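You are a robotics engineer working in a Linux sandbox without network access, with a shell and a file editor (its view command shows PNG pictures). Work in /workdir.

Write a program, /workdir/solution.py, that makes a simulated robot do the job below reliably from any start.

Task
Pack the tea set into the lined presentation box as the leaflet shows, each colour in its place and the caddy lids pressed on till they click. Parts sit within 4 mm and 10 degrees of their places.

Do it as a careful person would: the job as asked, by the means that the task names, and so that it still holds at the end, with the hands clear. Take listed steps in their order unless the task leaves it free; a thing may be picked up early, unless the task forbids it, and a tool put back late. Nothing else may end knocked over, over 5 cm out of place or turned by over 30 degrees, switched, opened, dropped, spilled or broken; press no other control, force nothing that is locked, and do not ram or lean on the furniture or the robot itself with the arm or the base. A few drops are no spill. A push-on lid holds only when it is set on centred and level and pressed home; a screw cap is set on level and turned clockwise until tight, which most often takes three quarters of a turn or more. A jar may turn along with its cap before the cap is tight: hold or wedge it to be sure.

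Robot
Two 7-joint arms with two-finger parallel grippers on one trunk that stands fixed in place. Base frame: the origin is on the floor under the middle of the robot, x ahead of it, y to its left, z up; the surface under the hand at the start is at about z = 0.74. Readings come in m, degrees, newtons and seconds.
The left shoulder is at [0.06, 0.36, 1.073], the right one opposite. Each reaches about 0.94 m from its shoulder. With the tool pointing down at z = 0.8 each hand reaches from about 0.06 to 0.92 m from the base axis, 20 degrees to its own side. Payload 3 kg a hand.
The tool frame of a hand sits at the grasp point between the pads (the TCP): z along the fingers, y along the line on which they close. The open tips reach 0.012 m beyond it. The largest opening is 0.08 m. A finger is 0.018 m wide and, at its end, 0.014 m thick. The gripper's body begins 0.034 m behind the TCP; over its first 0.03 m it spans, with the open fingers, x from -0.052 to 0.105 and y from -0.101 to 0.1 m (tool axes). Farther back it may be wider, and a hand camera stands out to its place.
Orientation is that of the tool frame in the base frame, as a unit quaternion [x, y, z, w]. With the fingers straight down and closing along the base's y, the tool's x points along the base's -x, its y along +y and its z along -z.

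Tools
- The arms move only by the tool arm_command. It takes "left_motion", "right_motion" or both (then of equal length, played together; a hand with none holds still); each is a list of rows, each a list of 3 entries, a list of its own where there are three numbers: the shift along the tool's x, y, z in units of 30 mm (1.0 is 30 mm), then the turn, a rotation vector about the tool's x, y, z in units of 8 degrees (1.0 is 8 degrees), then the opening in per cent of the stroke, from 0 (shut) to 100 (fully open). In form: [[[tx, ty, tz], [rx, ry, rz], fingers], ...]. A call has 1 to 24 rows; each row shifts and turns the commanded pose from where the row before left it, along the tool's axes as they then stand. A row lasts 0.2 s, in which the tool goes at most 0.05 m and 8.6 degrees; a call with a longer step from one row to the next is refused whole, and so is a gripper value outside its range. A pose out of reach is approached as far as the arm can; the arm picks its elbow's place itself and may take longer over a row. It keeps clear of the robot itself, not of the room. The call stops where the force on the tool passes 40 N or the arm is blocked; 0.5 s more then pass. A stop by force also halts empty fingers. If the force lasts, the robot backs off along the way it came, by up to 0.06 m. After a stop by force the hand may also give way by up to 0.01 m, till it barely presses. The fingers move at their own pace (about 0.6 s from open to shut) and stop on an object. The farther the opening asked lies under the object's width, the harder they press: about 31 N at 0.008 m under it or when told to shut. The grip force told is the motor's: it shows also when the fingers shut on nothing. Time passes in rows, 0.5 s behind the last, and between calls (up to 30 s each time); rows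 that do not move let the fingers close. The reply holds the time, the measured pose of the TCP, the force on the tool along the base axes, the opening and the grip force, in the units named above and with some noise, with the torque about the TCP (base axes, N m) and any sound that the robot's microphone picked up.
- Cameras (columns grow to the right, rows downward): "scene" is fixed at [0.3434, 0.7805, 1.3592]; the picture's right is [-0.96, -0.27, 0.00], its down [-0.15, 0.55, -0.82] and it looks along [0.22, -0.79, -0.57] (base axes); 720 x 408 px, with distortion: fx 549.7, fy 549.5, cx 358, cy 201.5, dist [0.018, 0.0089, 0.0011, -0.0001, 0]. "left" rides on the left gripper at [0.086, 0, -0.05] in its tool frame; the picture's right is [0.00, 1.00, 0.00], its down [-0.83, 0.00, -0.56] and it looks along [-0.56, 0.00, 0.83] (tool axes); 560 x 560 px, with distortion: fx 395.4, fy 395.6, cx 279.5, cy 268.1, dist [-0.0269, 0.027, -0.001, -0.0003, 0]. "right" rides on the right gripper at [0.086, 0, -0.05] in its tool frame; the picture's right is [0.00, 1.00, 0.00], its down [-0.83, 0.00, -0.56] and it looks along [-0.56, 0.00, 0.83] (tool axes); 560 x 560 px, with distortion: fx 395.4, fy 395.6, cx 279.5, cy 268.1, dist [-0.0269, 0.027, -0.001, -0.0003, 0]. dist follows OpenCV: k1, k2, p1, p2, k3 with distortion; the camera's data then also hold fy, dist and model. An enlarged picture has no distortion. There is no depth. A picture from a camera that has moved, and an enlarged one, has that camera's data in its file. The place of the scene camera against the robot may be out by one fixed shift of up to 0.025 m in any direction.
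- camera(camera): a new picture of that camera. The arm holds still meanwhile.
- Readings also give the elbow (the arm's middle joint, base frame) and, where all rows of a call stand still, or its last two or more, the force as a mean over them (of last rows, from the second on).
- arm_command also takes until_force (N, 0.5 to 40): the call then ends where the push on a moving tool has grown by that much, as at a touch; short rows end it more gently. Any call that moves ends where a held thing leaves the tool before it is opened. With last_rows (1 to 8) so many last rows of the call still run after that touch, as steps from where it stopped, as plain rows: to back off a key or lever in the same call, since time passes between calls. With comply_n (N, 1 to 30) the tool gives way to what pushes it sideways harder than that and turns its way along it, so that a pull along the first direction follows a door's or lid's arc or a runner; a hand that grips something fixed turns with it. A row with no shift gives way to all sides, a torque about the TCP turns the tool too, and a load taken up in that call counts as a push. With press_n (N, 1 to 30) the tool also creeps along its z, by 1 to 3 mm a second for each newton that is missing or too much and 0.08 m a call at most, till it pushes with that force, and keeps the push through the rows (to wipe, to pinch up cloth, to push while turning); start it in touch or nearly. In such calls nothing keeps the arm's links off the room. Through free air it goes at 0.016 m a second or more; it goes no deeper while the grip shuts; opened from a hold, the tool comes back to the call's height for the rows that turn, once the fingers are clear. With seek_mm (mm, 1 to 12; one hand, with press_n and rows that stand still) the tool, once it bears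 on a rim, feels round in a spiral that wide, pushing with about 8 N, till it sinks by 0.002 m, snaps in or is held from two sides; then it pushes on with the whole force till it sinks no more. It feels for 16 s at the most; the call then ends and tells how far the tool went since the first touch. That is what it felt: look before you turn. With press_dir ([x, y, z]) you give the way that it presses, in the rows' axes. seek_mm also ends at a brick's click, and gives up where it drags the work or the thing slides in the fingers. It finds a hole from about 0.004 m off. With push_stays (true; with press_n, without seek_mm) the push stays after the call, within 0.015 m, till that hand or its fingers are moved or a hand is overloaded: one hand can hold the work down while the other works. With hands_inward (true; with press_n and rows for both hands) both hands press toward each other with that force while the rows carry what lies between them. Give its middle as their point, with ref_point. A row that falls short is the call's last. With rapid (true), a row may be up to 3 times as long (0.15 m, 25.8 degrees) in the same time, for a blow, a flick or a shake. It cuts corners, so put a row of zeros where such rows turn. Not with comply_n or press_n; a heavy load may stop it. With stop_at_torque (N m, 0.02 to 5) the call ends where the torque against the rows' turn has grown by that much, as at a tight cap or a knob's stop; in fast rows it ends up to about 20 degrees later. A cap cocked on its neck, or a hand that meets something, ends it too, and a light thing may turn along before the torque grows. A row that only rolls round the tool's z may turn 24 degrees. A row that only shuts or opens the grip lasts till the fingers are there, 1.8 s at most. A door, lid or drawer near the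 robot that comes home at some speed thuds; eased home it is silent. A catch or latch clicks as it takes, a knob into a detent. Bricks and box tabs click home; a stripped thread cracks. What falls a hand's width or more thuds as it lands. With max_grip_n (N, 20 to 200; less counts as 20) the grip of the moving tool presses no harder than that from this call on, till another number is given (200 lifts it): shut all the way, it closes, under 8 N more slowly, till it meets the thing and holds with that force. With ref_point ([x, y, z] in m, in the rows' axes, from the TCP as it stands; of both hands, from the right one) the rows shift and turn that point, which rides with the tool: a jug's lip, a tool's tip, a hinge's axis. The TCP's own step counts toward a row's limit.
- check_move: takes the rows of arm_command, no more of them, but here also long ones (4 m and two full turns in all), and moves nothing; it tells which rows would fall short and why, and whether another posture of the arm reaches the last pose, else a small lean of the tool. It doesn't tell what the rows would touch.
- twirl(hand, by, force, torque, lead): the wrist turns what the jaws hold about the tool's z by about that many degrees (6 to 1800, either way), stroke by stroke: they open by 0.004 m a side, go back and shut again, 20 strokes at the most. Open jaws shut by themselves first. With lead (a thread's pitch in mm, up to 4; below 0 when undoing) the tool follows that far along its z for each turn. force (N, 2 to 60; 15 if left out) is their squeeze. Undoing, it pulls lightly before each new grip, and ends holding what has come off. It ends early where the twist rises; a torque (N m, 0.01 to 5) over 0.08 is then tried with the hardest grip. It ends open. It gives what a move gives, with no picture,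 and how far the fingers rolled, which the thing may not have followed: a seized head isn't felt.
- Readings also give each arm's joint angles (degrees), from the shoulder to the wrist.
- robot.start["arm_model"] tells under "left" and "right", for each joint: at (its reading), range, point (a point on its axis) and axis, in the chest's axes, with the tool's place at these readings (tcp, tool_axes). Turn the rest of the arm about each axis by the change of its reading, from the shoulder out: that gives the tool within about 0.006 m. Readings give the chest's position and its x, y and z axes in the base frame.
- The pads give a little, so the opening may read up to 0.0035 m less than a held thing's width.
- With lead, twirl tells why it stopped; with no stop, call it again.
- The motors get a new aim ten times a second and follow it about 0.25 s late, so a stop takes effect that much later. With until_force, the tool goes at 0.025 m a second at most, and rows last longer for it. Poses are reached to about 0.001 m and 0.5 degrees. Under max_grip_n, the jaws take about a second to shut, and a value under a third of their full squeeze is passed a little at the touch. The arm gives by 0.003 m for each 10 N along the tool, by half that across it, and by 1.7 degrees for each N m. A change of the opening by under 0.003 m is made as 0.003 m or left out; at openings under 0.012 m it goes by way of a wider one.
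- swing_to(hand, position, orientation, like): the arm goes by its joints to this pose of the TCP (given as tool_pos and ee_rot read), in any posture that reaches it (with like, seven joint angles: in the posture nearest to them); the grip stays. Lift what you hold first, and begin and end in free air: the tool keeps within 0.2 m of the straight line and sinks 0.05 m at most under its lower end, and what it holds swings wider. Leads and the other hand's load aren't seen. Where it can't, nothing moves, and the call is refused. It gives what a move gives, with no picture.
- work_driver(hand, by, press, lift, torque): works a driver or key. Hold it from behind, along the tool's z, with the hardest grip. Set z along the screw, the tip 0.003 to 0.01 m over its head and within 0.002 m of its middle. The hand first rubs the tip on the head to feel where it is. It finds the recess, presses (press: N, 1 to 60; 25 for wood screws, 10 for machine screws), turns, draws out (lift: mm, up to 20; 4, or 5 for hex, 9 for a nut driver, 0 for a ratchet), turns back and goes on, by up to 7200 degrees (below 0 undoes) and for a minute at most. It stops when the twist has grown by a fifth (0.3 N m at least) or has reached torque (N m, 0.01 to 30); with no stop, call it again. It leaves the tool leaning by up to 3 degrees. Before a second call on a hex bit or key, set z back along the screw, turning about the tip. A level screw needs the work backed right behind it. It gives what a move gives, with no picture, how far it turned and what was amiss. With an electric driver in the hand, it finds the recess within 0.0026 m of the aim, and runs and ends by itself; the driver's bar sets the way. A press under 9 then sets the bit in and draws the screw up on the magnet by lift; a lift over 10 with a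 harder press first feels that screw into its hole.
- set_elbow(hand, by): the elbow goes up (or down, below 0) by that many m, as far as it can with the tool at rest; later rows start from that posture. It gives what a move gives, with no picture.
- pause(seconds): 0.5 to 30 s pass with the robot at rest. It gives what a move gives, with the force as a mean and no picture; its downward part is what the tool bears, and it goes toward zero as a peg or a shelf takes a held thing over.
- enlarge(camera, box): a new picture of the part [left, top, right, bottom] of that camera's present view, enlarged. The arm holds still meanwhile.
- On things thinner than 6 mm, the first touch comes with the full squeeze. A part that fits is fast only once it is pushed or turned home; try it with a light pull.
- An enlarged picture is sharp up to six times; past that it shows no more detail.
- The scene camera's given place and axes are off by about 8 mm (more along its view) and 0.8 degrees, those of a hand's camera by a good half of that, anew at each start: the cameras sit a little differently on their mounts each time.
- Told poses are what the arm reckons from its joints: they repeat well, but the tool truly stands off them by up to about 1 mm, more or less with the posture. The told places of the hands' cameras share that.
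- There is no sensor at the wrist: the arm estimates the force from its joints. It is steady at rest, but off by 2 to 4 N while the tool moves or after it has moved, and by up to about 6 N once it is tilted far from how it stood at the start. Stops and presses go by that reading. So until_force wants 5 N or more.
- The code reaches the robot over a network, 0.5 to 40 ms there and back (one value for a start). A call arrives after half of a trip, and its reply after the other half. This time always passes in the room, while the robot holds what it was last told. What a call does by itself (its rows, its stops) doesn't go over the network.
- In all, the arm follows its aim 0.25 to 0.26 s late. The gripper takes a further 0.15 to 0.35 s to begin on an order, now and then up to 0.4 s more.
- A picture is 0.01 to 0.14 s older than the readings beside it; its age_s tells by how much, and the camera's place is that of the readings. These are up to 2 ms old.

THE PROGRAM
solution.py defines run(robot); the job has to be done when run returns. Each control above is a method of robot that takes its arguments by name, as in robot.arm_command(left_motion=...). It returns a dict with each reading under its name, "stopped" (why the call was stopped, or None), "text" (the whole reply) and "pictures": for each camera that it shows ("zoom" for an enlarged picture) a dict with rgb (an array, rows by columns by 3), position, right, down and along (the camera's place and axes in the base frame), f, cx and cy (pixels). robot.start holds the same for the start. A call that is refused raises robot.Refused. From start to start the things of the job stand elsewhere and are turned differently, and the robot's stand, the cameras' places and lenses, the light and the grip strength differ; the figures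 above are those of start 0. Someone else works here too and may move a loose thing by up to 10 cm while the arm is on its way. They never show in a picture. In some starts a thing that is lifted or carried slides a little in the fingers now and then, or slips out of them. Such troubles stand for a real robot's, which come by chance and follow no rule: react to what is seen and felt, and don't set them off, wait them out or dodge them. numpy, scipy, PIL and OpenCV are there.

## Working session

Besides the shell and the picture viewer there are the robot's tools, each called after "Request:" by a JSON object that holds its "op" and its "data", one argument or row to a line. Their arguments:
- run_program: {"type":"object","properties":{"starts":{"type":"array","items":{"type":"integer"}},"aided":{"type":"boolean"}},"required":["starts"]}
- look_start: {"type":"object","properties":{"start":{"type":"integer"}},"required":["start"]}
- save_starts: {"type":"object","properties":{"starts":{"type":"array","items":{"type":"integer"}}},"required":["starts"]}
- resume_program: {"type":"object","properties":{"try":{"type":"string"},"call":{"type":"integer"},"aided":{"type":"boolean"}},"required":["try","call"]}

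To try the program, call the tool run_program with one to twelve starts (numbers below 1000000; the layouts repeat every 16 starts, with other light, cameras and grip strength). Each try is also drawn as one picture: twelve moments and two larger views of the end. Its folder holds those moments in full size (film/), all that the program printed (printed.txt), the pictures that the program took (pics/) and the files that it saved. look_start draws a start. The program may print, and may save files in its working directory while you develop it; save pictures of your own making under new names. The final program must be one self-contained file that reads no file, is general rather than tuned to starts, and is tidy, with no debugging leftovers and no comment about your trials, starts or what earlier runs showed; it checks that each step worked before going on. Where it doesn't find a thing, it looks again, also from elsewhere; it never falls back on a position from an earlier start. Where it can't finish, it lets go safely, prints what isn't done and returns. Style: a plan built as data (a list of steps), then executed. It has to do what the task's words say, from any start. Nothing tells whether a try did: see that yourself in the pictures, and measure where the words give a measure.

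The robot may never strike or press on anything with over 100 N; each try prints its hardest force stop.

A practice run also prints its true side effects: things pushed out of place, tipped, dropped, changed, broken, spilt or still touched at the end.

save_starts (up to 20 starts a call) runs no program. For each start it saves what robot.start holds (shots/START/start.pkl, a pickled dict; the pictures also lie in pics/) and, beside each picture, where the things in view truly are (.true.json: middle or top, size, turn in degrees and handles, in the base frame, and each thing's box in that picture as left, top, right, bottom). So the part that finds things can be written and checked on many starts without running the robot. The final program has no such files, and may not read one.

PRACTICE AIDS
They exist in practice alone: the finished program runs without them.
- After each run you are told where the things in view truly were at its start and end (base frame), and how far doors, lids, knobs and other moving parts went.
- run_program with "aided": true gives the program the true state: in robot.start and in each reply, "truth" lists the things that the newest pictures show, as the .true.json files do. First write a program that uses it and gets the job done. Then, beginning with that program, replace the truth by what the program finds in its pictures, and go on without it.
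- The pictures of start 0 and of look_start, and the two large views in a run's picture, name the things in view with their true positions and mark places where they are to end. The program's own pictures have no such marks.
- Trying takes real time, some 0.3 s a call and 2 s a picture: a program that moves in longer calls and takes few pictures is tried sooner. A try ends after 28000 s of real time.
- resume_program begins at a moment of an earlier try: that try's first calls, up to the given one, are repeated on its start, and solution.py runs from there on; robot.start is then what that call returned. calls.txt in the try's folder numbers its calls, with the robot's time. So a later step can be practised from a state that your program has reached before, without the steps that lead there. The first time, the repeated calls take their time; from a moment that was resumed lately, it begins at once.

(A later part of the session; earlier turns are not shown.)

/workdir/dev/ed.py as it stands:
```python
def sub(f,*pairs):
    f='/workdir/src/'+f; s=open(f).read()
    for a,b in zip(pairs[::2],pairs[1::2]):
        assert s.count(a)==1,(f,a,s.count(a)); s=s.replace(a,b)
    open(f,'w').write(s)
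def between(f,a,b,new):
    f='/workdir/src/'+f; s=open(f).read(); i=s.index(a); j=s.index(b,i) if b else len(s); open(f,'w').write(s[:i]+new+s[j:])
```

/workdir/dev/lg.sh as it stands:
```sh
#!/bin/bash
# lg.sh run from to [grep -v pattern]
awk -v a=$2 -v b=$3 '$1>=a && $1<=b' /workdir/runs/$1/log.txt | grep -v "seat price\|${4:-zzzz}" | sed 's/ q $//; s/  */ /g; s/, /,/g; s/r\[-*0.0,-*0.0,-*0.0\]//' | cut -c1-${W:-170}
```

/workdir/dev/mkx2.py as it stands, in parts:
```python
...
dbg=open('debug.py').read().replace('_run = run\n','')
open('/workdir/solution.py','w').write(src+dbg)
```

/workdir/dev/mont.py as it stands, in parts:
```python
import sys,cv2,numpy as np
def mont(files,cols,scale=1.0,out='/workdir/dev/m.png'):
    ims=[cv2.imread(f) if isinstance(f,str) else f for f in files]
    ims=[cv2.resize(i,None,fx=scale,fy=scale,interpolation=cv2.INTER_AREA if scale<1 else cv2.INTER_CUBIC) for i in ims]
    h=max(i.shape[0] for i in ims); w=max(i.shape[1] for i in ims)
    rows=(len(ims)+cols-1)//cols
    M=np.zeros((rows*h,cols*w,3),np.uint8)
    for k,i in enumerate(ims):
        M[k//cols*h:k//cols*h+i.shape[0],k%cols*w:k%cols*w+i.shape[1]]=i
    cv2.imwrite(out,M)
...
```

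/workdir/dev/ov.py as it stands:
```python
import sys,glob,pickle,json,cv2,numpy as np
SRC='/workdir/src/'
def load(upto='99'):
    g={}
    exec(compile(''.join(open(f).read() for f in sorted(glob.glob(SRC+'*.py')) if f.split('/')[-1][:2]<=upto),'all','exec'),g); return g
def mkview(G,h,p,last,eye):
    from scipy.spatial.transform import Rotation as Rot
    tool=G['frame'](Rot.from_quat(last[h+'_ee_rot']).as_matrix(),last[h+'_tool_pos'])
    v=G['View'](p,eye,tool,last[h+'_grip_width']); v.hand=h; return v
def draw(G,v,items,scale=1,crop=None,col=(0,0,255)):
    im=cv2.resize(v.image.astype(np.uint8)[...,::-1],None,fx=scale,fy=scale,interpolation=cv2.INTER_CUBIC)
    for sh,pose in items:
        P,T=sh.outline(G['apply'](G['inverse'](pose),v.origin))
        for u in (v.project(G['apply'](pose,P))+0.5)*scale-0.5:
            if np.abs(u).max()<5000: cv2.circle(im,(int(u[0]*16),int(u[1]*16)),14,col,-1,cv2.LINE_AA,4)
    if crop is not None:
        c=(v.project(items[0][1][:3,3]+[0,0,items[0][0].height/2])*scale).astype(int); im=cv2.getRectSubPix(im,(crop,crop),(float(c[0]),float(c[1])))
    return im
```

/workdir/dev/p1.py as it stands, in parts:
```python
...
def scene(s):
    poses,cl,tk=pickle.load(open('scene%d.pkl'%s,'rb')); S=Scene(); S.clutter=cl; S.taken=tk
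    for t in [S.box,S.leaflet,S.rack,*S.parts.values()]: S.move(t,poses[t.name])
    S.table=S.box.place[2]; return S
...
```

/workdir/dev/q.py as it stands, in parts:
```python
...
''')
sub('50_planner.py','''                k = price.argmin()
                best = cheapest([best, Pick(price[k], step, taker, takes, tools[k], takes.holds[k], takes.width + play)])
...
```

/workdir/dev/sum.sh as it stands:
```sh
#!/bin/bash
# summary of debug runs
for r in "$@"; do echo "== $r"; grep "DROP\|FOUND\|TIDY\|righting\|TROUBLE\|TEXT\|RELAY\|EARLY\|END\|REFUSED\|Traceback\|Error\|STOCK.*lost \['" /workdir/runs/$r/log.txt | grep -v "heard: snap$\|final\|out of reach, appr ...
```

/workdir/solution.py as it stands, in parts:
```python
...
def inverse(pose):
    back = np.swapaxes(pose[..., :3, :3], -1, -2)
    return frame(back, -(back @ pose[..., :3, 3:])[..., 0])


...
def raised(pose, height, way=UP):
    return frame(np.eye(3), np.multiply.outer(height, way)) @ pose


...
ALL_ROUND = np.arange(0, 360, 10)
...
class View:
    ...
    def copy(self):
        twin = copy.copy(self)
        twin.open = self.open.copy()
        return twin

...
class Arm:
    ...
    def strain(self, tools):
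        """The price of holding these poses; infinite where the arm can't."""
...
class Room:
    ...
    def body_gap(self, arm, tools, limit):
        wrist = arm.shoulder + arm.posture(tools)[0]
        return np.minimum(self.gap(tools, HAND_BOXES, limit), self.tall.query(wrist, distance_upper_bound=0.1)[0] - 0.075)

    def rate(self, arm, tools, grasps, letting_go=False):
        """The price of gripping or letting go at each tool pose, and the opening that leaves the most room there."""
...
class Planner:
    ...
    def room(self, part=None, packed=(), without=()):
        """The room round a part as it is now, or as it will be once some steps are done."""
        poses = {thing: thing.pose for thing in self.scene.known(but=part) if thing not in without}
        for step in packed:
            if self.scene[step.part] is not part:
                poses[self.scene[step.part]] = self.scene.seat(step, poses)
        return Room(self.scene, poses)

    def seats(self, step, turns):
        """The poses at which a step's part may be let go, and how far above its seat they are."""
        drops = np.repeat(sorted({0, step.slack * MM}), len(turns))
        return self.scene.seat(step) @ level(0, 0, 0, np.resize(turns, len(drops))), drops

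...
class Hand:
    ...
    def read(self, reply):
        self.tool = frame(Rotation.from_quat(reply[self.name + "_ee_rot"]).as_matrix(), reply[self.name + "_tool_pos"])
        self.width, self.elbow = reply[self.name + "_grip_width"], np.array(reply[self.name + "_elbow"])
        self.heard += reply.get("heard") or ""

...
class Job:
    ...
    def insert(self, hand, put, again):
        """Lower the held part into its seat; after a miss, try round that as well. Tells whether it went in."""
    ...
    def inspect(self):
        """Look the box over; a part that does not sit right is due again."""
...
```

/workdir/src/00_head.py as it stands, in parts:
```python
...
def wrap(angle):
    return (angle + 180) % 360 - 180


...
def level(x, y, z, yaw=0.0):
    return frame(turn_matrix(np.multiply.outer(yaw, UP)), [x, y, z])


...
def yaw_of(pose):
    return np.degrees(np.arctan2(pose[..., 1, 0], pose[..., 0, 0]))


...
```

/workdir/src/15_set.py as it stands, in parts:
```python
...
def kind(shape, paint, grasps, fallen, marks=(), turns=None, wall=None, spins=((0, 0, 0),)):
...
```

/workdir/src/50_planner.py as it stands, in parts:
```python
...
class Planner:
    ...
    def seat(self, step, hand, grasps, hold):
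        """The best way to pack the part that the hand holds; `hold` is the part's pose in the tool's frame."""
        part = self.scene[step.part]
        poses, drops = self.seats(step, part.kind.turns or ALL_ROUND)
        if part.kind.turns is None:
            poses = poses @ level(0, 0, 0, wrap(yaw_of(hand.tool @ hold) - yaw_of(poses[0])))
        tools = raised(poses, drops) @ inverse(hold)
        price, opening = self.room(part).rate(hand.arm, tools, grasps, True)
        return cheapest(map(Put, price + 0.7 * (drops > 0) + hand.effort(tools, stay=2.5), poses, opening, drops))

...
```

```bash
cd /workdir && dev/sum.sh 027_start{5,6,9,10}
```

```text
== 027_start5
  42   86.6 !! TROUBLE the pitcher is not where it was
  51  104.6 STOCK 0s table 0.74 lost ['pitcher'] box [0.6294, -0.0011, 0.7399]
  63  128.9 == FOUND pitcher [0.7828, -0.0424, 0.7638] lean 0
 116  236.4 @@ DROP pot lid
 232  452.9 @@ DROP blue cup
 233  454.2 !! TROUBLE the blue cup slipped out of the fingers
 239  463.1 STOCK 0s table 0.74 lost ['blue cup'] box [0.6296, -0.0006, 0.7401]
 277  522.0 STOCK 1s table 0.74 lost ['blue cup'] box [0.6298, 0.0005, 0.7401]
 294  566.3 == FOUND blue cup [0.6209, 0.3418, 0.7543] lean 179
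 294  566.3 == TIDY blue cup left RELAY price 10.0 [0.621, 0.342, 0.759] [32.0, 1.0, 0.0] open 66.5  4.3s
 301  584.6   righting Pick price 5.0 0.0s
 315  620.4   righting Put price 0.4 0.0s
 332  657.1 STOCK 0s table 0.74 lost ['blue cup'] box [0.6297, -0.0016, 0.7417]
 341  674.1 == FOUND blue cup [0.4061, 0.0131, 0.7538] lean 0
 377  744.8    TEXT heard: thud
 377  744.8 @@ DROP black cup
 378  746.1 !! TROUBLE the black cup slipped out of the fingers
 385  758.9 STOCK 0s table 0.74 lost ['black cup'] box [0.6301, -0.0013, 0.7412]
 394  775.8 == FOUND black cup [0.4375, 0.2052, 0.7538] lean 0
 428  844.8 !! TROUBLE the coaster 1 needs another grasp
 494  975.5 END real 835 cpu 120
== 027_start6
 190  381.6    TEXT heard: thud
 190  381.6 @@ DROP white cup
 191  383.2 !! TROUBLE the white cup slipped out of the fingers
 197  391.5 STOCK 0s table 0.74 lost ['white cup'] box [0.5184, -0.0607, 0.7396]
 206  408.6 == FOUND white cup [0.6697, 0.1487, 0.7538] lean 0
 332  658.1 !! TROUBLE there is no clear way for the hand
 367  739.5 END real 675 cpu 76
== 027_start9
  55  111.4 !! TROUBLE the teapot is not where it was
  63  127.6 STOCK 0s table 0.74 lost ['teapot'] box [0.6309, 0.0989, 0.7402]
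  72  143.7 == FOUND teapot [0.7967, 0.3313, 0.7644] lean 0
 230  460.6 !! TROUBLE there is no clear way for the hand
 297  582.7 @@ DROP coaster 1
 298  583.6 !! TROUBLE the coaster 1 slipped out of the fingers
 306  599.9 STOCK 0s table 0.74 lost ['coaster 1'] box [0.6312, 0.0984, 0.7399]
 325  666.4 == FOUND coaster 1 [0.6231, 0.0368, 0.777] lean 0
 377  786.3 END real 733 cpu 147
== 027_start10
 165  319.4 !! TROUBLE the green cup could not be gripped
 172  331.4 STOCK 0s table 0.74 lost ['green cup'] box [0.6299, -0.0001, 0.74]
 181  350.8 == FOUND green cup [0.5245, 0.3119, 0.7538] lean 0
 187  367.7 !! TROUBLE the green cup did not go in
 254  486.6    TEXT heard: thud
 254  486.6 @@ DROP pink cup
 255  488.2 !! TROUBLE the pink cup slipped out of the fingers
 261  497.9 STOCK 0s table 0.74 lost ['pink cup'] box [0.63, 0.0002, 0.7399]
 270  514.7 == FOUND pink cup [0.669, 0.2132, 0.7538] lean 0
 358  681.2 @@ DROP coaster 4
 359  682.3 !! TROUBLE the coaster 4 slipped out of the fingers
 365  690.8 STOCK 0s table 0.74 lost ['coaster 4'] box [0.6301, 0.0007, 0.7404]
 374  710.9 == FOUND coaster 4 [0.623, -0.1361, 0.777] lean 0
 383  750.0 END real 680 cpu 88
```

```bash
cd /workdir && dev/lg.sh 027_start6 320 340; echo; dev/lg.sh 027_start9 218 238; echo; dev/lg.sh 027_start10 160 196 "pin\|fit"
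```

```text
 320 636.1 r move n20 z 102.4 err [-1.0,-0.3,-1.7] 0.3deg w 6.2 F [-0.6,-0.8,-0.7] q [24.0,12.0,20.0,144.0,-10.0,24.0,-26.0]
 321 636.1 fit COASTER pic [321] score 0.91 seen 0.64 held d[0.4,0.1,0.4] r[0.0,-0.4,-0.0]
 321 636.1 fit COASTER pic [321] score 0.91 seen 0.64 held d[0.4,0.1,-2.6] r[-0.0,-0.4,-0.0]
 321 636.1 fit COASTER pic [321] score 0.59 seen 0.71 held d[0.4,-0.0,1.6] r[0.0,1.6,0.1]
 321 636.1 fit COASTER pic [321] score 0.61 seen 0.71 held d[0.3,0.1,-0.6] r[-0.0,0.1,-0.0]
 321 636.1 fit COASTER pic [321] score 0.61 seen 0.71 held d[-0.5,0.1,-3.0] r[0.0,-0.4,0.0]
 321 636.1 fit COASTER pic [321] score 0.50 seen 0.78 held d[-0.1,-0.1,1.5] r[-0.0,0.9,0.3]
 321 636.1 fit COASTER pic [321] score 0.55 seen 0.81 held d[1.8,-0.3,0.9] r[0.0,2.6,0.4]
 321 636.1 fit BOX pic [321] score 0.97 seen 0.15 d[0.1,-0.4,0.1] 
 322 637.8 r feel n5 z 82.8 err [0.1,-0.4,0.4] 0.2deg w 6.2 F [-0.4,-0.7,1.1]
 323 640.8 r feel n12 STOP z 62.6 err [0.1,1.0,2.7] 0.4deg w 6.2 F [-1.2,-2.4,1.5]
 324 642.1 r move n1 z 62.7 err [-0.2,-1.2,0.1] 0.0deg w 8.6 F [-1.2,-1.1,1.1]
 325 644.2 r move n8 z 133.0 err [-0.4,0.5,0.3] 0.2deg w 8.6 F [-0.5,1.3,0.9]
 326 644.2 fit BOX pic [326] score 0.98 seen 0.18 d[-0.3,0.4,0.1] 
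 326 644.2 fit COASTER pic [326] score 0.88 seen 1.00 d[-0.3,-0.4,0.0] r[-0.0,-0.3,-0.2]
 326 644.2 fit COASTER pic [326] score 0.89 seen 1.00 d[-0.2,-1.0,-1.9] r[-0.0,-0.3,-0.2]
 326 644.2 fit COASTER pic [326] score 0.69 seen 1.00 d[-0.3,1.3,2.3] r[-0.0,-0.3,-0.3]
 326 644.2 fit COASTER pic [326] score 0.69 seen 1.00 d[-0.3,-0.0,-0.4] r[-0.0,-0.4,-0.2]
 326 644.2 == CHOOSE scoop right direct price 9.8 [0.691,-0.385,0.765] [161.0,-14.0,-0.0] open 30.0 1.8s
 327 649.4 r move n14 z 95.5 err [2.4,0.8,0.7] 0.2deg w 29.7 F [1.4,0.6,0.2] q [-17.0,32.0,13.0,117.0,-30.0,21.0,-140.0]
 328 649.4 fit SCOOP pic [328] score 0.91 seen 1.00 d[-0.4,-0.1,0.0] 
 328 649.4 final scoop right direct price 8.7 [0.691,-0.385,0.765] [161.0,-14.0,-0.0] open 30.0 0.9s
 329 652.9 r feel n10 z 50.5 err [-0.9,0.4,-0.3] 0.1deg w 29.7 F [0.7,-0.2,-0.7]
 330 655.4 r feel n10 z 24.4 err [0.2,0.4,-0.4] 0.3deg w 29.7 F [0.6,-1.2,0.7]
 331 656.5 r move n1 z 24.4 err [-0.1,0.0,0.0] 0.0deg w 15.1 F [0.6,-1.1,0.5]
 332 658.1 r move n5 z 53.9 err [-0.1,-0.7,-0.5] 0.0deg w 15.1 F [1.1,0.6,0.3]
 332 658.1 !! TROUBLE there is no clear way for the hand
 333 660.7 r move n8 z 120.0 err [-0.3,0.4,0.0] 0.0deg w 15.1 F [-0.7,-0.2,1.6]
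 333 660.7 >> set_aside
 334 660.7 fit SCOOP pic [334] score 0.93 seen 0.67 held d[0.9,-0.3,-1.3] r[-0.1,-0.2,0.4]
 335 665.6 r move n20 z 73.9 err [0.8,-0.2,0.6] 0.5deg w 15.1 F [0.7,-0.1,1.1] q [17.0,45.0,32.0,106.0,-46.0,26.0,-152.0]
 336 667.9 r feel n9 z 37.3 err [-0.4,0.0,-0.0] 0.2deg w 15.1 F [-0.2,-0.4,0.5]
 337 670.4 r feel n9 STOP z 24.4 err [0.5,0.3,6.1] 0.3deg w 15.1 F [-0.1,-0.1,1.5]
 338 671.5 r move n1 z 24.0 err [-0.5,-1.2,-0.4] 0.0deg w 28.1 F [0.3,-0.1,1.1]
 339 673.6 r move n8 z 94.1 err [-0.1,0.1,0.1] 0.0deg w 28.1 F [-0.3,-1.0,-1.3]
 339 673.6 == CHOOSE scoop left direct price 2.5 [0.54,0.18,0.763] [50.0,-0.0,0.0] open 30.0 0.2s

 218 442.0 l move n12 z 83.3 err [-0.3,-1.0,0.4] 0.6deg w 46.1 F [0.6,0.7,1.6] q [-1.0,32.0,19.0,115.0,-7.0,38.0,62.0]
 219 442.0 fit CUP pic [219] score 0.84 seen 0.78 held d[0.1,-1.0,0.1] r[-0.0,0.7,-0.0]
 219 442.0 fit CUP pic [219] score 0.84 seen 0.78 held d[0.4,-1.0,-2.8] r[-0.0,0.7,0.0]
 219 442.0 fit CUP pic [219] score 0.63 seen 0.82 held d[-2.8,-1.1,-1.2] r[0.0,0.4,0.0]
 219 442.0 fit CUP pic [219] score 0.58 seen 0.81 held d[-2.8,-0.2,-3.7] r[-0.0,-1.6,0.0]
 219 442.0 fit CUP pic [219] score 0.36 seen 0.93 held d[2.3,-0.8,2.7] r[-0.0,0.1,0.0]
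 219 442.0 fit CUP pic [219] score 0.36 seen 0.96 held d[1.4,-1.0,1.2] r[-0.0,0.4,0.0]
 219 442.0 fit CUP pic [219] score 0.33 seen 0.96 held d[0.0,-1.1,0.1] r[0.0,0.3,-0.0]
 219 442.0 fit BOX pic [219] score 0.99 seen 0.15 d[-0.1,0.0,-0.2] 
 220 443.9 l feel n6 z 61.3 err [0.4,0.1,0.3] 0.4deg w 46.1 F [-0.6,-0.7,0.9]
 221 447.0 l feel n12 STOP z 40.9 err [0.5,-0.0,2.4] 0.1deg w 46.1 F [-0.1,-1.8,0.0]
 222 448.1 l move n1 z 40.9 err [0.1,0.1,0.0] 0.1deg w 60.2 F [-0.1,-1.8,0.3]
 223 450.2 l move n8 z 110.3 err [-0.7,-0.4,-0.6] 0.0deg w 60.2 F [0.4,0.6,-2.2]
 224 450.2 fit BOX pic [224] score 0.99 seen 0.18 d[0.1,-0.2,-0.2] 
 224 450.2 fit CUP pic [224] score 0.89 seen 1.00 d[0.4,-0.6,0.0] 
 224 450.2 fit CUP pic [224] score 0.89 seen 1.00 d[0.5,-0.6,-3.2] 
 224 450.2 fit CUP pic [224] score 0.64 seen 1.00 d[-2.5,0.7,-1.5] 
 224 450.2 fit CUP pic [224] score 0.55 seen 1.00 d[-4.0,1.0,-0.5] 
 224 450.2 == CHOOSE blue cup left direct price 1.9 [0.535,0.334,0.768] [40.0,-0.0,0.0] open 66.0 0.1s
 225 452.4 l move n7 z 99.0 err [-1.0,-0.4,1.0] 0.4deg w 66.1 F [0.8,1.3,-1.1]
 226 452.4 fit CUP pic [226] score 0.91 seen 1.00 d[0.1,0.2,0.0] 
 226 452.4 final blue cup left direct price 1.3 [0.535,0.334,0.768] [40.0,-0.0,0.0] open 66.0 0.1s
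 227 455.0 l feel n10 z 54.5 err [0.6,-0.2,0.5] 0.4deg w 66.1 F [2.1,-0.9,0.1]
 228 457.5 l feel n10 z 28.4 err [-0.4,0.2,0.4] 0.5deg w 66.1 F [0.5,-1.6,-0.9]
 229 459.1 l move n1 z 28.4 err [-0.1,0.0,0.0] 0.1deg w 46.4 F [0.5,-1.5,-0.8]
 230 460.6 l move n5 z 57.7 err [0.5,0.3,-0.7] 0.0deg w 46.4 F [2.1,-0.2,0.1]
 230 460.6 !! TROUBLE there is no clear way for the hand
 231 463.2 l move n8 z 120.5 err [-0.2,-0.6,0.5] 0.1deg w 46.4 F [1.4,-1.8,-1.8]
 231 463.2 >> set_aside
 232 463.2 fit CUP pic [232] score 0.88 seen 0.75 held d[-1.1,-0.9,0.9] r[0.0,0.5,0.0]
 232 463.2 fit CUP pic [232] score 0.88 seen 0.75 held d[-1.1,-0.9,-2.0] r[0.0,0.5,0.0]
 232 463.2 fit CUP pic [232] score 0.89 seen 0.76 held d[-1.3,-0.9,-4.4] r[-0.0,-0.8,0.0]
 232 463.2 fit CUP pic [232] score 0.35 seen 0.81 held d[-2.3,0.3,-3.1] r[-0.0,-0.7,-0.0]
 232 463.2 fit CUP pic [232] score 0.24 seen 0.90 held d[1.9,-0.8,3.6] r[0.0,-2.0,-0.0]
 232 463.2 fit CUP pic [232] score 0.28 seen 0.95 held d[0.3,-0.8,2.7] r[-0.0,-1.2,0.0]
 232 463.2 fit CUP pic [232] score 0.29 seen 0.96 held d[-0.2,-0.8,0.4] r[-0.0,-1.8,0.0]
 233 466.4 l move n12 z 78.3 err [-0.4,0.1,-0.6] 0.3deg w 46.4 F [-0.2,0.0,-0.3] q [20.0,20.0,23.0,139.0,-20.0,24.0,100.0]
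 234 468.5 l feel n8 z 43.1 err [0.6,0.3,0.2] 0.2deg w 46.4 F [0.6,0.6,0.4]
 235 470.7 l feel n9 STOP z 28.4 err [0.2,0.4,4.5] 0.1deg w 46.4 F [0.1,0.2,-0.7]
 236 471.8 l move n1 z 28.4 err [0.1,0.0,0.0] 0.0deg w 60.5 F [0.1,0.2,-0.5]
 237 473.9 l move n8 z 98.1 err [-0.8,-0.5,-0.3] 0.0deg w 60.5 F [0.1,-0.7,-1.2]
 237 473.9 == CHOOSE blue cup left direct price 1.3 [0.405,0.015,0.768] [40.0,-0.0,0.0] open 66.0 0.1s
 238 475.1 l move n3 z 98.0 err [0.7,-0.2,-0.0] 0.3deg w 66.4 F [-1.2,-0.5,-1.1]

 160 311.3 l move n11 z 97.6 err [0.6,-0.1,-0.4] 0.3deg w 65.9 F [0.7,0.3,0.8] q [11.0,19.0,4.0,133.0,-3.0,28.0,-42.0]
 161 311.3 final green cup left direct price 2.1 [0.561,0.219,0.768] [-60.0,-0.0,0.0] open 66.0 0.3s
 162 314.0 l feel n10 z 54.5 err [-0.3,-0.0,0.5] 0.3deg w 65.9 F [0.5,-0.6,1.0]
 163 316.5 l feel n10 z 28.0 err [-0.3,0.1,0.0] 0.5deg w 65.9 F [1.4,0.1,0.7]
 164 318.0 l move n1 z 28.0 err [-0.1,0.1,0.0] 0.5deg w 0.0 F [1.5,0.2,0.7]
 165 319.4 l move n1 z 28.0 err [0.0,0.0,0.0] 0.0deg w 66.2 F [1.4,0.1,0.7]
 165 319.4 !! TROUBLE the green cup could not be gripped
 166 321.9 l move n10 z 120.6 err [0.2,-0.3,0.6] 0.0deg w 66.2 F [1.9,-0.1,-0.8] q [10.0,16.0,5.0,133.0,-2.0,31.0,-43.0]
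 166 321.9 >> find
 167 324.6 l move n11 z 256.5 err [0.1,-0.2,-0.6] 0.4deg w 79.9 F [-0.9,-0.5,-1.0] q [15.0,8.0,-0.0,118.0,5.0,74.0,12.0]
 169 327.8 l move n13 z 257.5 err [-0.3,0.6,0.4] 0.3deg w 79.9 F [0.5,-0.6,0.6] q [15.0,4.0,4.0,123.0,-18.0,64.0,-47.0]
 171 331.4 l move n15 z 256.7 err [-0.2,-1.1,-0.3] 0.0deg w 79.9 F [2.7,0.0,1.4] q [15.0,-8.0,1.0,147.0,-44.0,21.0,-110.0]
 172 331.4 STOCK 0s table 0.74 lost ['green cup'] box [0.6299,-0.0001,0.74]
 174 340.1 l move n35 z 151.6 err [-0.1,0.3,0.7] 0.2deg w 79.9 F [-0.3,0.6,-0.4] q [19.0,14.0,-14.0,128.0,5.0,58.0,1.0]
 176 343.3 l move n13 z 150.2 err [-0.2,-0.4,-0.7] 0.2deg w 79.9 F [0.7,0.5,1.0] q [20.0,9.0,-8.0,137.0,-22.0,46.0,-46.0]
 178 347.4 l move n17 z 146.8 err [-0.1,0.1,-0.4] 0.3deg w 79.9 F [0.3,0.6,0.1] q [16.0,1.0,-10.0,148.0,1.0,32.0,5.0]
 180 350.8 l move n14 z 150.8 err [0.2,0.2,0.7] 0.1deg w 79.9 F [1.7,1.4,1.4] q [13.0,5.0,-7.0,141.0,11.0,41.0,37.0]
 181 350.8 == FOUND green cup [0.5245,0.3119,0.7538] lean 0
 181 350.8 == CHOOSE green cup left direct price 2.6 [0.524,0.312,0.768] [55.0,-0.0,0.0] open 66.0 0.2s
 182 359.3 l move n13 z 97.7 err [0.3,0.3,-0.3] 0.2deg w 65.9 F [0.8,0.2,0.1] q [14.0,13.0,-8.0,144.0,4.0,24.0,57.0]
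 183 359.3 final green cup left direct price 2.1 [0.524,0.312,0.768] [55.0,-0.0,0.0] open 66.0 0.3s
 184 362.0 l feel n10 z 54.9 err [0.3,-0.2,0.9] 0.2deg w 65.9 F [0.6,-0.8,1.6]
 185 364.5 l feel n10 z 27.6 err [0.3,0.5,-0.4] 0.4deg w 65.9 F [0.6,-0.7,2.1]
 186 366.1 l move n1 z 27.5 err [-0.1,0.0,-0.1] 0.0deg w 46.2 F [0.6,-0.5,2.2]
 187 367.7 l move n5 z 57.6 err [-0.6,-0.4,0.1] 0.0deg w 46.2 F [-0.3,-0.3,0.0]
 187 367.7 seat None
 187 367.7 !! TROUBLE the green cup did not go in
 188 369.8 l move n8 z 119.4 err [-0.3,-0.1,-0.6] 0.1deg w 46.2 F [0.3,0.5,-0.8]
 188 369.8 >> set_aside
 190 373.2 l move n12 z 77.6 err [-1.3,0.7,0.6] 0.5deg w 46.2 F [1.1,1.2,0.8] q [42.0,19.0,4.0,138.0,-6.0,23.0,91.0]
 191 375.5 l feel n9 z 41.1 err [-0.2,-0.6,0.1] 0.3deg w 46.2 F [2.5,0.0,2.3]
 192 377.7 l feel n9 STOP z 27.4 err [0.4,0.2,5.4] 0.4deg w 46.2 F [2.0,-0.2,0.3]
 193 378.9 l move n1 z 27.3 err [-0.1,-0.1,-0.1] 0.0deg w 60.3 F [1.8,-0.2,0.5]
 194 381.0 l move n8 z 96.9 err [0.0,0.2,-0.4] 0.0deg w 60.3 F [1.8,0.3,0.3]
 194 381.0 == CHOOSE green cup left direct price 2.1 [0.405,0.0,0.768] [40.0,-0.0,0.0] open 66.0 0.2s
 195 382.3 l move n3 z 98.9 err [0.4,-0.3,0.9] 0.2deg w 66.2 F [1.3,1.0,0.0]
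 196 382.3 final green cup left direct price 2.1 [0.406,0.0,0.768] [40.0,-0.0,0.0] open 66.0 0.2s
```

```bash
cd /workdir && dev/lg.sh 027_start5 294 332 | cut -c1-150; echo;  dev/lg.sh 027_start5 422 432
```

```text
 294 566.3 pin blue cup [0.62,0.343,0.754] score 0.88 [0.621,0.342,0.767] lean 179 n 518 4.3s
 294 566.3 == FOUND blue cup [0.6209,0.3418,0.7543] lean 179
 294 566.3 == TIDY blue cup left RELAY price 10.0 [0.621,0.342,0.759] [32.0,1.0,0.0] open 66.5 4.3s
 295 576.3 l move n4 z 89.2 err [-0.0,-0.7,0.1] 0.4deg w 66.0 F [0.9,-1.1,1.4]
 296 576.3 fit CUP pic [296] score 0.72 seen 1.00 held d[0.7,-0.0,-0.0] r[0.0,-0.0,0.2]
 296 576.3 final blue cup left RELAY price 10.0 [0.62,0.341,0.759] [32.0,1.0,0.0] open 66.5 0.1s
 297 578.8 l feel n10 z 45.3 err [0.0,-0.2,0.2] 0.4deg w 66.0 F [-0.3,-0.8,0.4]
 298 581.3 l feel n10 z 18.2 err [0.0,-0.0,-0.9] 0.2deg w 66.0 F [0.4,-0.4,0.9]
 299 583.1 l move n1 z 18.6 err [-0.4,0.4,0.4] 0.1deg w 44.6 F [-0.1,-0.3,0.5]
 300 584.6 l move n5 z 48.6 err [0.0,0.2,-0.0] 0.0deg w 44.6 F [-0.4,0.1,1.2]
 300 584.6 >> right
 301 584.6 fit CUP pic [301] score 0.73 seen 0.86 held d[-1.2,-0.4,0.0] r[-0.0,1.4,-0.0]
 301 584.6 fit CUP pic [301] score 0.69 seen 0.85 held d[-1.5,-0.4,-2.7] 
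 301 584.6 fit CUP pic [301] score 0.59 seen 0.85 held d[-2.6,-0.1,-4.0] r[-0.0,-0.7,-0.0]
 301 584.6 fit CUP pic [301] score 0.30 seen 0.91 held d[1.9,-1.0,2.2] r[-0.0,1.5,0.0]
 301 584.6 fit CUP pic [301] score 0.27 seen 0.91 held d[-0.4,-0.6,0.7] r[-0.0,0.9,0.0]
 301 584.6 fit CUP pic [301] score 0.31 seen 0.93 held d[-0.2,-1.0,-2.4] r[-0.0,0.2,0.0]
 301 584.6 fit CUP pic [301] score 0.28 seen 1.00 held d[1.6,-0.6,1.7] 
 301 584.6 righting Pick price 5.0 0.0s
 301 584.6 >> hand_over
 303 592.2 l move n31 z 260.9 err [0.2,0.5,0.9] 0.2deg w 44.6 F [-0.8,0.6,0.1] q [-50.0,-6.0,60.0,133.0,7.0,50.0,-154.0]
 304 595.7 l move n15 z 229.9 err [-0.2,-0.2,-0.1] 0.3deg w 44.6 F [-1.4,-0.1,1.1] q [-50.0,75.0,80.0,127.0,52.0,23.0,-208.0]
 305 598.0 r move n9 z 259.1 err [-0.5,0.7,-0.6] 0.2deg w 66.0 F [-0.3,0.9,-0.3] q [3.0,-3.0,9.0,134.0,0.0,50.0,-19.0]
 306 601.5 r move n15 z 229.9 err [-0.5,-0.4,0.2] 0.3deg w 66.0 F [-4.8,2.1,3.2] q [-2.0,22.0,10.0,129.0,94.0,84.0,-90.0]
 307 604.0 r feel n10 z 229.7 err [-0.4,-0.2,-0.2] 0.3deg w 66.0 F [-4.4,1.1,2.3]
 308 606.6 r feel n10 z 229.9 err [-0.4,0.0,-0.1] 0.6deg w 66.0 F [-5.7,1.3,2.7]
 309 608.2 r move n1 z 229.8 err [0.3,0.2,-0.1] 0.0deg w 46.5 F [-5.5,1.1,2.7]
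 310 609.6 l move n1 z 229.7 err [-0.1,0.0,-0.2] 0.2deg w 51.5 F [-0.7,-0.4,0.5]
 311 611.5 l move n7 z 228.9 err [-0.2,0.1,-0.8] 0.0deg w 51.5 F [0.1,-1.0,1.7]
 312 615.0 l move n15 z 258.8 err [0.8,0.6,-0.1] 0.2deg w 51.5 F [-0.5,-1.7,1.9] q [-100.0,8.0,112.0,133.0,-9.0,50.0,-142.0]
 313 616.9 r move n7 z 229.7 err [0.2,0.1,-0.4] 0.0deg w 46.5 F [-5.2,0.9,2.4]
 314 620.4 r move n15 z 259.7 err [0.2,-0.4,0.0] 0.2deg w 46.5 F [-0.4,0.0,0.0] q [3.0,-3.0,8.0,134.0,1.0,50.0,-19.0]
 315 620.4 fit CUP pic [315] score 0.78 seen 0.74 held d[0.6,-0.2,-0.1] r[-0.0,0.7,0.0]
 315 620.4 fit CUP pic [315] score 0.84 seen 0.74 held d[-0.0,0.1,-2.2] r[-0.0,-0.9,0.0]
 315 620.4 fit CUP pic [315] score 0.79 seen 0.77 held d[-1.7,-0.4,-3.5] r[-0.0,-0.2,-0.0]
 315 620.4 fit CUP pic [315] score 0.50 seen 0.82 held d[-2.7,0.3,-2.8] r[0.0,-3.4,-0.0]
 315 620.4 fit CUP pic [315] score 0.36 seen 0.88 held d[0.4,-1.3,1.5] r[-0.0,-0.8,-0.0]
 315 620.4 fit CUP pic [315] score 0.45 seen 0.93 held d[1.1,0.0,2.4] r[0.0,-0.9,-0.0]
 315 620.4 fit CUP pic [315] score 0.44 seen 0.95 held d[0.3,0.1,0.4] r[-0.0,-0.6,0.0]
 315 620.4 righting Put price 0.4 0.0s
 315 620.4 >> set_aside
 316 620.4 fit CUP pic [316] score 0.84 seen 0.74 held d[0.0,0.0,-0.0] 
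 316 620.4 fit CUP pic [316] score 0.81 seen 0.76 held d[-0.1,0.1,-2.8] r[-0.0,-0.4,-0.0]
 316 620.4 fit CUP pic [316] score 0.65 seen 0.79 held d[-1.8,0.3,-3.7] r[0.0,-0.8,0.0]
 316 620.4 fit CUP pic [316] score 0.52 seen 0.82 held d[-3.1,0.3,-3.3] r[0.0,-2.8,-0.0]
 316 620.4 fit CUP pic [316] score 0.42 seen 0.92 held d[1.9,-0.0,3.4] r[-0.0,-1.3,-0.0]
 316 620.4 fit CUP pic [316] score 0.45 seen 0.92 held d[1.3,-0.1,1.4] r[0.0,-2.4,-0.0]
 316 620.4 fit CUP pic [316] score 0.45 seen 0.96 held d[-0.7,0.0,0.9] r[0.0,-1.1,0.0]
 318 626.8 l move n25 z 338.9 err [0.3,0.1,-1.1] 0.3deg w 51.5 F [-1.2,-0.8,1.5] q [-144.0,57.0,134.0,150.0,-38.0,79.0,15.0]
 319 632.0 r move n23 z 78.9 err [-0.1,0.1,0.1] 0.3deg w 46.5 F [-0.3,0.6,-1.0] q [21.0,22.0,24.0,135.0,-22.0,26.0,-97.0]
 320 634.3 r feel n9 z 42.6 err [-0.0,0.0,-0.2] 0.4deg w 46.5 F [0.2,-0.5,-0.9]
 321 636.8 r feel n9 STOP z 28.5 err [0.4,0.2,4.7] 0.5deg w 46.5 F [0.2,0.1,0.8]
 322 637.9 r move n1 z 28.5 err [0.0,0.0,0.0] 0.0deg w 60.5 F [0.6,0.4,0.1]
 323 640.0 r move n8 z 98.1 err [-0.7,0.4,-0.4] 0.0deg w 60.5 F [-0.7,-0.2,-0.5]
 323 640.0 >> find
 325 646.0 r move n25 z 341.1 err [1.4,0.2,1.1] 0.4deg w 60.5 F [-0.2,-0.3,-1.1] q [-28.0,-38.0,8.0,152.0,5.0,66.0,-24.0]
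 326 647.2 TEXT left hand out of reach,approached as far as the arm can: row 1
 327 650.3 l move n13 z 256.4 err [0.1,0.3,-0.7] 0.3deg w 79.7 F [-0.6,-1.2,2.4] q [-97.0,-1.0,139.0,128.0,14.0,67.0,35.0]
 329 653.5 l move n13 z 257.6 err [0.2,0.5,0.5] 0.4deg w 79.7 F [-0.6,-0.3,1.2] q [-89.0,-2.0,135.0,126.0,-8.0,70.0,-24.0]
 331 657.1 l move n15 z 256.8 err [0.1,0.1,-0.2] 0.4deg w 79.7 F [-0.3,0.3,0.5] q [-82.0,12.0,136.0,143.0,-52.0,47.0,-74.0]
 332 657.1 fit BOX pic [328,330,332] score 0.97 seen 0.95 d[2.1,-0.0,1.7] r[0.0,0.0,-0.1]
 332 657.1 fit SCOOP pic [328,330,332] score 0.87 seen 1.01 d[3.2,-0.0,0.0] r[0.0,0.0,0.6]
 332 657.1 STOCK 0s table 0.74 lost ['blue cup'] box [0.6297,-0.0016,0.7417]

 422 832.3 fit BOX pic [422] score 0.99 seen 0.20 d[-0.2,-0.1,0.2] 
 422 832.3 fit SCOOP pic [422] score 0.96 seen 1.00 d[0.2,0.3,0.0] r[0.0,0.0,0.3]
 422 832.3 == CHOOSE coaster 1 right direct price 5.7 [0.708,-0.234,0.797] [176.0,-0.0,0.0] open 10.6 1.7s
 423 837.4 r move n14 z 128.2 err [0.3,-0.3,1.2] 0.5deg w 10.2 F [-2.4,1.7,-0.9] q [-12.0,37.0,26.0,101.0,-21.0,47.0,-152.0]
 424 837.4 fit COASTER pic [424] score 0.92 seen 1.00 d[-0.0,0.2,0.0] r[0.0,0.0,-0.3]
 425 841.1 r move n15 z 126.1 err [0.1,0.3,1.1] 0.1deg w 70.1 F [-1.4,1.0,-0.1] q [2.0,34.0,10.0,102.0,-8.0,45.0,-69.0]
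 426 841.1 fit COASTER pic [426] score 0.96 seen 0.88 d[0.3,-0.6,0.0] r[0.0,0.0,-0.2]
 427 844.8 r move n15 z 127.3 err [-0.2,-0.4,0.3] 0.3deg w 10.9 F [-0.2,0.1,-1.3] q [-11.0,37.0,25.0,101.0,-21.0,46.0,-151.0]
 428 844.8 fit COASTER pic [428] score 0.92 seen 1.00 d[-0.3,0.8,0.0] r[0.0,0.0,0.3]
 428 844.8 !! TROUBLE the coaster 1 needs another grasp
 428 844.8 == CHOOSE coaster 1 right direct price 5.9 [0.706,-0.259,0.795] [86.0,-0.0,0.0] open 70.0 1.8s
 429 850.3 r move n15 z 124.9 err [-0.4,0.2,-0.1] 0.4deg w 69.8 F [0.4,0.6,-0.7] q [0.0,33.0,9.0,103.0,-7.0,44.0,-73.0]
 430 850.3 fit COASTER pic [430] score 0.95 seen 0.88 d[0.4,-0.6,0.0] 
 430 850.3 final coaster 1 right direct price 5.3 [0.706,-0.258,0.795] [86.0,-0.0,0.0] open 70.0 0.2s
 431 853.0 r feel n10 z 80.9 err [-0.1,-0.0,-0.1] 0.4deg w 69.8 F [0.2,1.8,-0.4]
 432 855.5 r feel n10 z 54.4 err [0.4,-0.1,-0.6] 0.3deg w 69.8 F [0.3,0.8,0.7]
```

```bash
cd /workdir && ls runs/027_start10 runs/027_start10/pics | head -30; ls runs | tail -8; cat dev/fv.py dev/data.py; grep "l move.* q \[" runs/027_start5/log.txt | awk '$1>=312' | sed 's/ err.* q / /' | head -30
```

```text
runs/027_start10:
calls.txt
film
film.png
fits.pkl
log.txt
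pics
printed.txt
rec.pkl
solution.py

runs/027_start10/pics:
000_left.json
000_left.png
000_right.json
000_right.png
000_scene.json
000_scene.png
003_left.json
003_left.png
006_left.json
006_left.png
008_left.json
008_left.png
010_left.json
010_left.png
013_left.json
013_left.png
015_left.json
015_left.png
024_start5
024_start9
025_start0
026_start0
027_start10
027_start5
027_start6
027_start9
"""view fits of a debug run:  fv.py run_dir call[:kind] ..."""
from ov import *; from mont import mont
G=load('70'); globals().update(G)
class Run:
    def __init__(s,d):
        s.d=d if d.startswith('/') else '/workdir/runs/'+d; s.log=pickle.load(open(s.d+'/rec.pkl','rb')); s.fits=pickle.load(open(s.d+'/fits.pkl','rb'))
        s.files=sorted(f for f in glob.glob(s.d+'/pics/*.png') if not f.split('/')[-1].startswith('000'))
        s.files.sort(key=lambda f:int(f.split('/')[-1].split('_')[0]))
    def view(s,rec,masked=True):
        idx,call,hand,tool,width,mount,wood,op=rec
        p=dict(s.log[call][2]['pictures'][hand]); p['rgb']=cv2.imread(s.files[idx-1])[...,::-1].copy()
        e=Eye(); e.mount,e.wood,e.slack=mount,wood,1.5e-3; v=View(p,e,tool,width); v.call=call; v.hand=hand
        if op is not None and masked: v.open=np.unpackbits(op).reshape(v.open.shape)
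        return v
    def truth(s,call): return s.log[call][2].get('truth')
def overlay(v,shape,pose,floor=0,size=420,scale=None,whole=False):
    c=v.project(pose[:3,3]+pose[:3,2]*shape.height/2); ext=2.5*max(shape.span,shape.height/1.6)*v.lens[0,0]/np.linalg.norm(v.origin-pose[:3,3])
    if whole or ext>560: c,ext=np.array([279.5,279.5]),560
    k=size/ext; M=np.array([[k,0,size/2-k*c[0]],[0,k,size/2-k*c[1]]])
    im=cv2.warpAffine((v.image*(0.65+0.35*v.open[...,None])).astype(np.uint8)[...,::-1],M,(size,size),flags=cv2.INTER_CUBIC)
    for e in outlines(shape,pose,[v],0,floor):
        off,tr=e.nearest(1.0)
        for u,o,t in zip(e.pixels@M[:,:2].T+M[:,2],off,tr):
            cv2.circle(im,(int(u[0]*16),int(u[1]*16)),18,(0,255,0) if t*np.exp(-(o/1.5)**4)>.5 else (0,0,255),-1,cv2.LINE_AA,4)
    return im
if __name__=='__main__':
    R=Run(sys.argv[1]); ims=[]
    for a in sys.argv[2:]:
        call,*k=a.split(':'); F=[f for f in R.fits if f['views'] and any(v[1]==int(call) for v in f['views']) and (not k or f['name']==k[0])]
        for name in dict.fromkeys(f['name'] for f in F):
            f=max((f for f in F if f['name']==name),key=lambda f:f['score']); v=R.view([v for v in f['views'] if v[1]==int(call)][0])
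            im=overlay(v,G[name].shape,f['out'],f['floor']); cv2.putText(im,'%s %s %.2f'%(call,name,f['score']),(4,14),0,.5,(255,255,255)); ims.append(im)
    mont(ims,4,1,'a.png')
import glob,json,cv2,pickle,numpy as np
def rundir(s): return f'/workdir/runs/00{6 if s<8 else 7}_start{s}'
def pics(d):
    """[(hand, picture dict with rgb, last readings)] of a recorded run"""
    log=pickle.load(open(d+'/rec.pkl','rb')); out=[]; last=log[0][2]
    files=sorted(f for f in glob.glob(d+'/pics/*.png') if not f.split('/')[-1].startswith('000'))
    k=0
    for name,kw,r in log[1:]:
        if 'left_tool_pos' in r: last=r
        if r.get('pictures'):
            for c,p in r['pictures'].items():
                p=dict(p); p['rgb']=cv2.imread(files[k])[...,::-1].copy(); k+=1
                out.append((kw.get('camera',c),p,last))
    return out
def truth(d):
    log=pickle.load(open(d+'/rec.pkl','rb')); T={}
    for n,kw,r in log:
        for t in r.get('truth') or []: T[(t['name'],tuple(t['centre']))]=t
    return list(T.values())
 312  615.0     l move n15  z 258.8 [-100.0, 8.0, 112.0, 133.0, -9.0, 50.0, -142.0]
 318  626.8     l move n25  z 338.9 [-144.0, 57.0, 134.0, 150.0, -38.0, 79.0, 15.0]
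 327  650.3     l move n13  z 256.4 [-97.0, -1.0, 139.0, 128.0, 14.0, 67.0, 35.0]
 329  653.5     l move n13  z 257.6 [-89.0, -2.0, 135.0, 126.0, -8.0, 70.0, -24.0]
 331  657.1     l move n15  z 256.8 [-82.0, 12.0, 136.0, 143.0, -52.0, 47.0, -74.0]
 334  665.6     l move n35  z 151.3 [-91.0, -22.0, 130.0, 126.0, 33.0, 60.0, 18.0]
 336  668.8     l move n13  z 151.2 [-90.0, -21.0, 137.0, 124.0, 6.0, 58.0, -32.0]
 338  671.9     l move n13  z 147.2 [-76.0, -10.0, 125.0, 142.0, 17.0, 34.0, 35.0]
 348  692.1     l move n10  z 82.0 [-105.0, -38.0, 136.0, 118.0, 41.0, 40.0, 36.0]
 356  706.4     l move n19  z 100.0 [-131.0, -46.0, 139.0, 99.0, 39.0, 50.0, -69.0]
 363  719.6     l move n15  z 82.4 [-116.0, -46.0, 144.0, 98.0, 35.0, 47.0, -97.0]
 371  734.1     l move n19  z 99.2 [-102.0, -1.0, 118.0, 160.0, 9.0, 26.0, -162.0]
 380  752.1     l move n25  z 256.9 [-92.0, -6.0, 119.0, 124.0, 15.0, 72.0, 19.0]
 382  755.3     l move n13  z 257.0 [-89.0, -4.0, 121.0, 126.0, -10.0, 67.0, -38.0]
 384  758.9     l move n15  z 257.1 [-90.0, 18.0, 126.0, 145.0, -61.0, 42.0, -83.0]
 387  767.2     l move n35  z 151.1 [-103.0, -9.0, 123.0, 140.0, 16.0, 55.0, 8.0]
 389  770.4     l move n13  z 151.1 [-97.0, -4.0, 125.0, 145.0, -15.0, 47.0, -36.0]
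 391  773.6     l move n13  z 147.4 [-108.0, 11.0, 129.0, 159.0, -15.0, 31.0, 34.0]
 401  795.3     l move n12  z 82.6 [-110.0, -41.0, 142.0, 108.0, 42.0, 48.0, 40.0]
 409  810.2     l move n15  z 338.2 [-144.0, 57.0, 134.0, 151.0, -38.0, 79.0, 15.0]
 486  957.4     l move n14  z 243.2 [-123.0, -40.0, 142.0, 79.0, 31.0, 88.0, 16.0]
 488  960.6     l move n13  z 244.3 [-114.0, -41.0, 138.0, 82.0, 12.0, 80.0, -51.0]
 491  965.5     l move n15  z 243.7 [-105.0, -23.0, 139.0, 115.0, -18.0, 30.0, -112.0]
 494  975.5     l move n31  z 338.4 [-143.0, 58.0, 133.0, 150.0, -38.0, 80.0, 16.0]
```

```bash
cd /workdir && cat > dev/replay.py <<'E'
"""replay.py RUN UNTIL [script]: feeds the run's recorded replies to its own solution.py; at the first call past UNTIL
runs the script with `job`, `G` (the program's globals) and `frames`."""
import sys, os, glob, pickle, cv2, numpy as np, tempfile, inspect
class Stop(BaseException): pass
def replay(run, until, hook=None, source=None):
    d = '/workdir/runs/' + run; log = pickle.load(open(d + '/rec.pkl', 'rb'))
    files = sorted((f for f in glob.glob(d + '/pics/*.png') if not f.split('/')[-1].startswith('000')), key=lambda f: int(f.split('/')[-1].split('_')[0]))
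    class Robot:
        class Refused(Exception): pass
        start = log[0][2]; n = 0; k = 0
        def __getattr__(s, name):
            def f(**kw):
                s.n += 1
                if s.n > until:
                    s.frames = [fi.frame for fi in inspect.stack()]; s.locals = [dict(f.f_locals) for f in s.frames]; raise Stop
                nm, kw0, r = log[s.n]; assert nm == name, (s.n, nm, name)
                if 'refused' in r: raise s.Refused(r['refused'])
                r = dict(r)
                if r.get('pictures'):
                    r['pictures'] = {c: dict(p, rgb=cv2.imread(files[s.k])[..., ::-1].copy()) for c, p in r['pictures'].items()}; s.k += 1
                return r
            return f
    here = os.getcwd(); os.makedirs('/tmp/replay', exist_ok=True); os.chdir('/tmp/replay'); G = {'__name__': 'sol'}
    exec(compile(source or open(d + '/solution.py').read(), d + '/solution.py', 'exec'), G)
    jobs = []; init = G['Job'].__init__
    def init2(s, r): init(s, r); jobs.append(s)
    G['Job'].__init__ = init2
    if hook: hook(G)
    robot = Robot()
    try: G['run'](robot)
    except Stop: pass
    os.chdir(here)
    return G, jobs[0], robot
E
cat > /tmp/a.py <<'E'
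import sys; sys.path.insert(0,'/workdir/dev')
from replay import *
def hook(G):
    f=G['Planner'].seat
    def g(s,step,hand,grasps,hold):
        r=f(s,step,hand,grasps,hold)
        if r is None:
            globals().update(G); part=s.scene[step.part]
            print('hold',np.round(hold,3)); print('pose',np.round(part.pose,3))
            poses,drops=s.seats(step,ALL_ROUND); tools=raised(poses,drops)@inverse(hold)
            print(hand.arm.strain(tools)); print(np.round(s.room(part).body_gap(hand.arm,tools,.007),4))
            print(s.room(part).rate(hand.arm,tools,grasps,True)[0])
            print(grasps.width,grasps.plays,grasps.rough)
        return r
    G['Planner'].seat=g
G,job,r=replay('027_start10',187,hook)
E
export OMP_NUM_THREADS=1 OPENBLAS_NUM_THREADS=1; time python3 /tmp/a.py
```

```text
the green cup could not be gripped
hold [[-0.    -1.     0.    -0.   ]
 [-1.     0.     0.    -0.   ]
 [ 0.     0.    -1.     0.028]
 [ 0.     0.     0.     1.   ]]
pose [[ 0.814  0.581  0.     0.524]
 [-0.581  0.814  0.     0.312]
 [ 0.     0.     1.     0.74 ]
 [ 0.     0.     0.     1.   ]]
[0.         0.         0.         0.         0.         0.
 0.         0.00519204 0.53150783 1.93385145        inf        inf
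        inf 1.76614855 0.52112375 0.         0.         0.
 0.         0.         0.         0.         0.         0.
 0.         0.         0.         0.         0.         0.
 0.         0.         0.         0.         0.         0.
 0.         0.         0.         0.         0.         0.
 0.         0.00519204 0.53150783 1.93385145        inf        inf
        inf 1.76614855 0.52112375 0.         0.         0.
 0.         0.         0.         0.         0.         0.
 0.         0.         0.         0.         0.         0.
 0.         0.         0.         0.         0.         0.        ]
[0.007 0.007 0.007 0.007 0.007 0.007 0.007 0.007 0.007 0.007 0.007 0.007
 0.007 0.007 0.007 0.007 0.007 0.007 0.007 0.007 0.007 0.007 0.007 0.007
 0.007 0.007 0.007 0.007 0.007 0.007 0.007 0.007 0.007 0.007 0.007 0.007
 0.007 0.007 0.007 0.007 0.007 0.007 0.007 0.007 0.007 0.007 0.007 0.007
 0.007 0.007 0.007 0.007 0.007 0.007 0.007 0.007 0.007 0.007 0.007 0.007
 0.007 0.007 0.007 0.007 0.007 0.007 0.007 0.007 0.007 0.007 0.007 0.007]
[       inf        inf        inf        inf 4.21283999        inf
        inf        inf        inf        inf        inf        inf
        inf        inf 2.62511107        inf        inf        inf
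        inf        inf        inf        inf 4.21283999        inf
        inf        inf        inf        inf        inf        inf
        inf        inf 2.10398732        inf        inf        inf
        inf        inf        inf        inf 4.21283999        inf
        inf        inf        inf        inf        inf        inf
        inf        inf 2.62511107        inf        inf        inf
        inf        inf        inf        inf 4.21283999        inf
        inf        inf        inf        inf        inf        inf
        inf        inf 2.10398732        inf        inf        inf]
0.048 [0.018 0.01  0.005] False
the green cup did not go in
real	0m46.392s
user	0m45.640s
sys	0m2.017s
```

```bash
cd /workdir && python3 - <<'E'
import sys; sys.path.insert(0,'dev')
from ed import *
sub('50_planner.py','''        poses, drops = self.seats(step, part.kind.turns or ALL_ROUND)
        if part.kind.turns is None:
            poses = poses @ level(0, 0, 0, wrap(yaw_of(hand.tool @ hold) - yaw_of(poses[0])))
''','''        as_held = yaw_of(hand.tool @ hold) - yaw_of(self.scene.seat(step))
        poses, drops = self.seats(step, part.kind.turns or np.append(np.arange(0, 360, 5), as_held))
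''')
E
grep "z 33[789].* q \[" runs/027_start6/log.txt | sed 's/ err.* q / /' | head -8
cat > solution.py <<'E'
import numpy as np
def run(robot):
    r = robot.start
    def show(r): print(r.get('t'), r['left_tool_pos'], r['left_joint angles'], r['left_elbow'], r.get('stopped'))
    show(r)
    try:
        r = robot.swing_to(hand='left', position=r['left_tool_pos'], orientation=r['left_ee_rot'], like=[16.0, -5.9, 4.7, 125.8, 0.5, 60.0, 20.5])
        show(r); print(r['text'][:600])
    except robot.Refused as e: print('refused', e)
E
sed -n 316,320p runs/027_start5/calls.txt | cut -c1-150
```

```text
  20   28.2     l move n13  z 339.6 [-26.0, -39.0, 6.0, 153.0, 4.0, 66.0, -23.0]
  39   83.1     r move n13  z 339.1 [-31.0, -40.0, 11.0, 153.0, 8.0, 66.0, -26.0]
 170  344.8     r move n12  z 339.7 [4.0, -41.0, -21.0, 153.0, -14.0, 67.0, -6.0]
 274  540.5     l move n14  z 339.5 [25.0, -49.0, -38.0, 152.0, -29.0, 73.0, 7.0]
 341  681.9     r move n35  z 338.6 [-26.0, -38.0, 6.0, 153.0, 4.0, 65.0, -23.0]
 359  720.0     l move n29  z 338.7 [-143.0, 58.0, 134.0, 150.0, -38.0, 79.0, 15.0]
 367  739.5     r move n31  z 338.5 [-55.0, -46.0, 32.0, 152.0, 24.0, 70.0, -40.0]
316 620.6 s camera
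317 626.1 s arm_command
318 626.8 s arm_command
319 632.0 s arm_command
320 634.3 s arm_command
```

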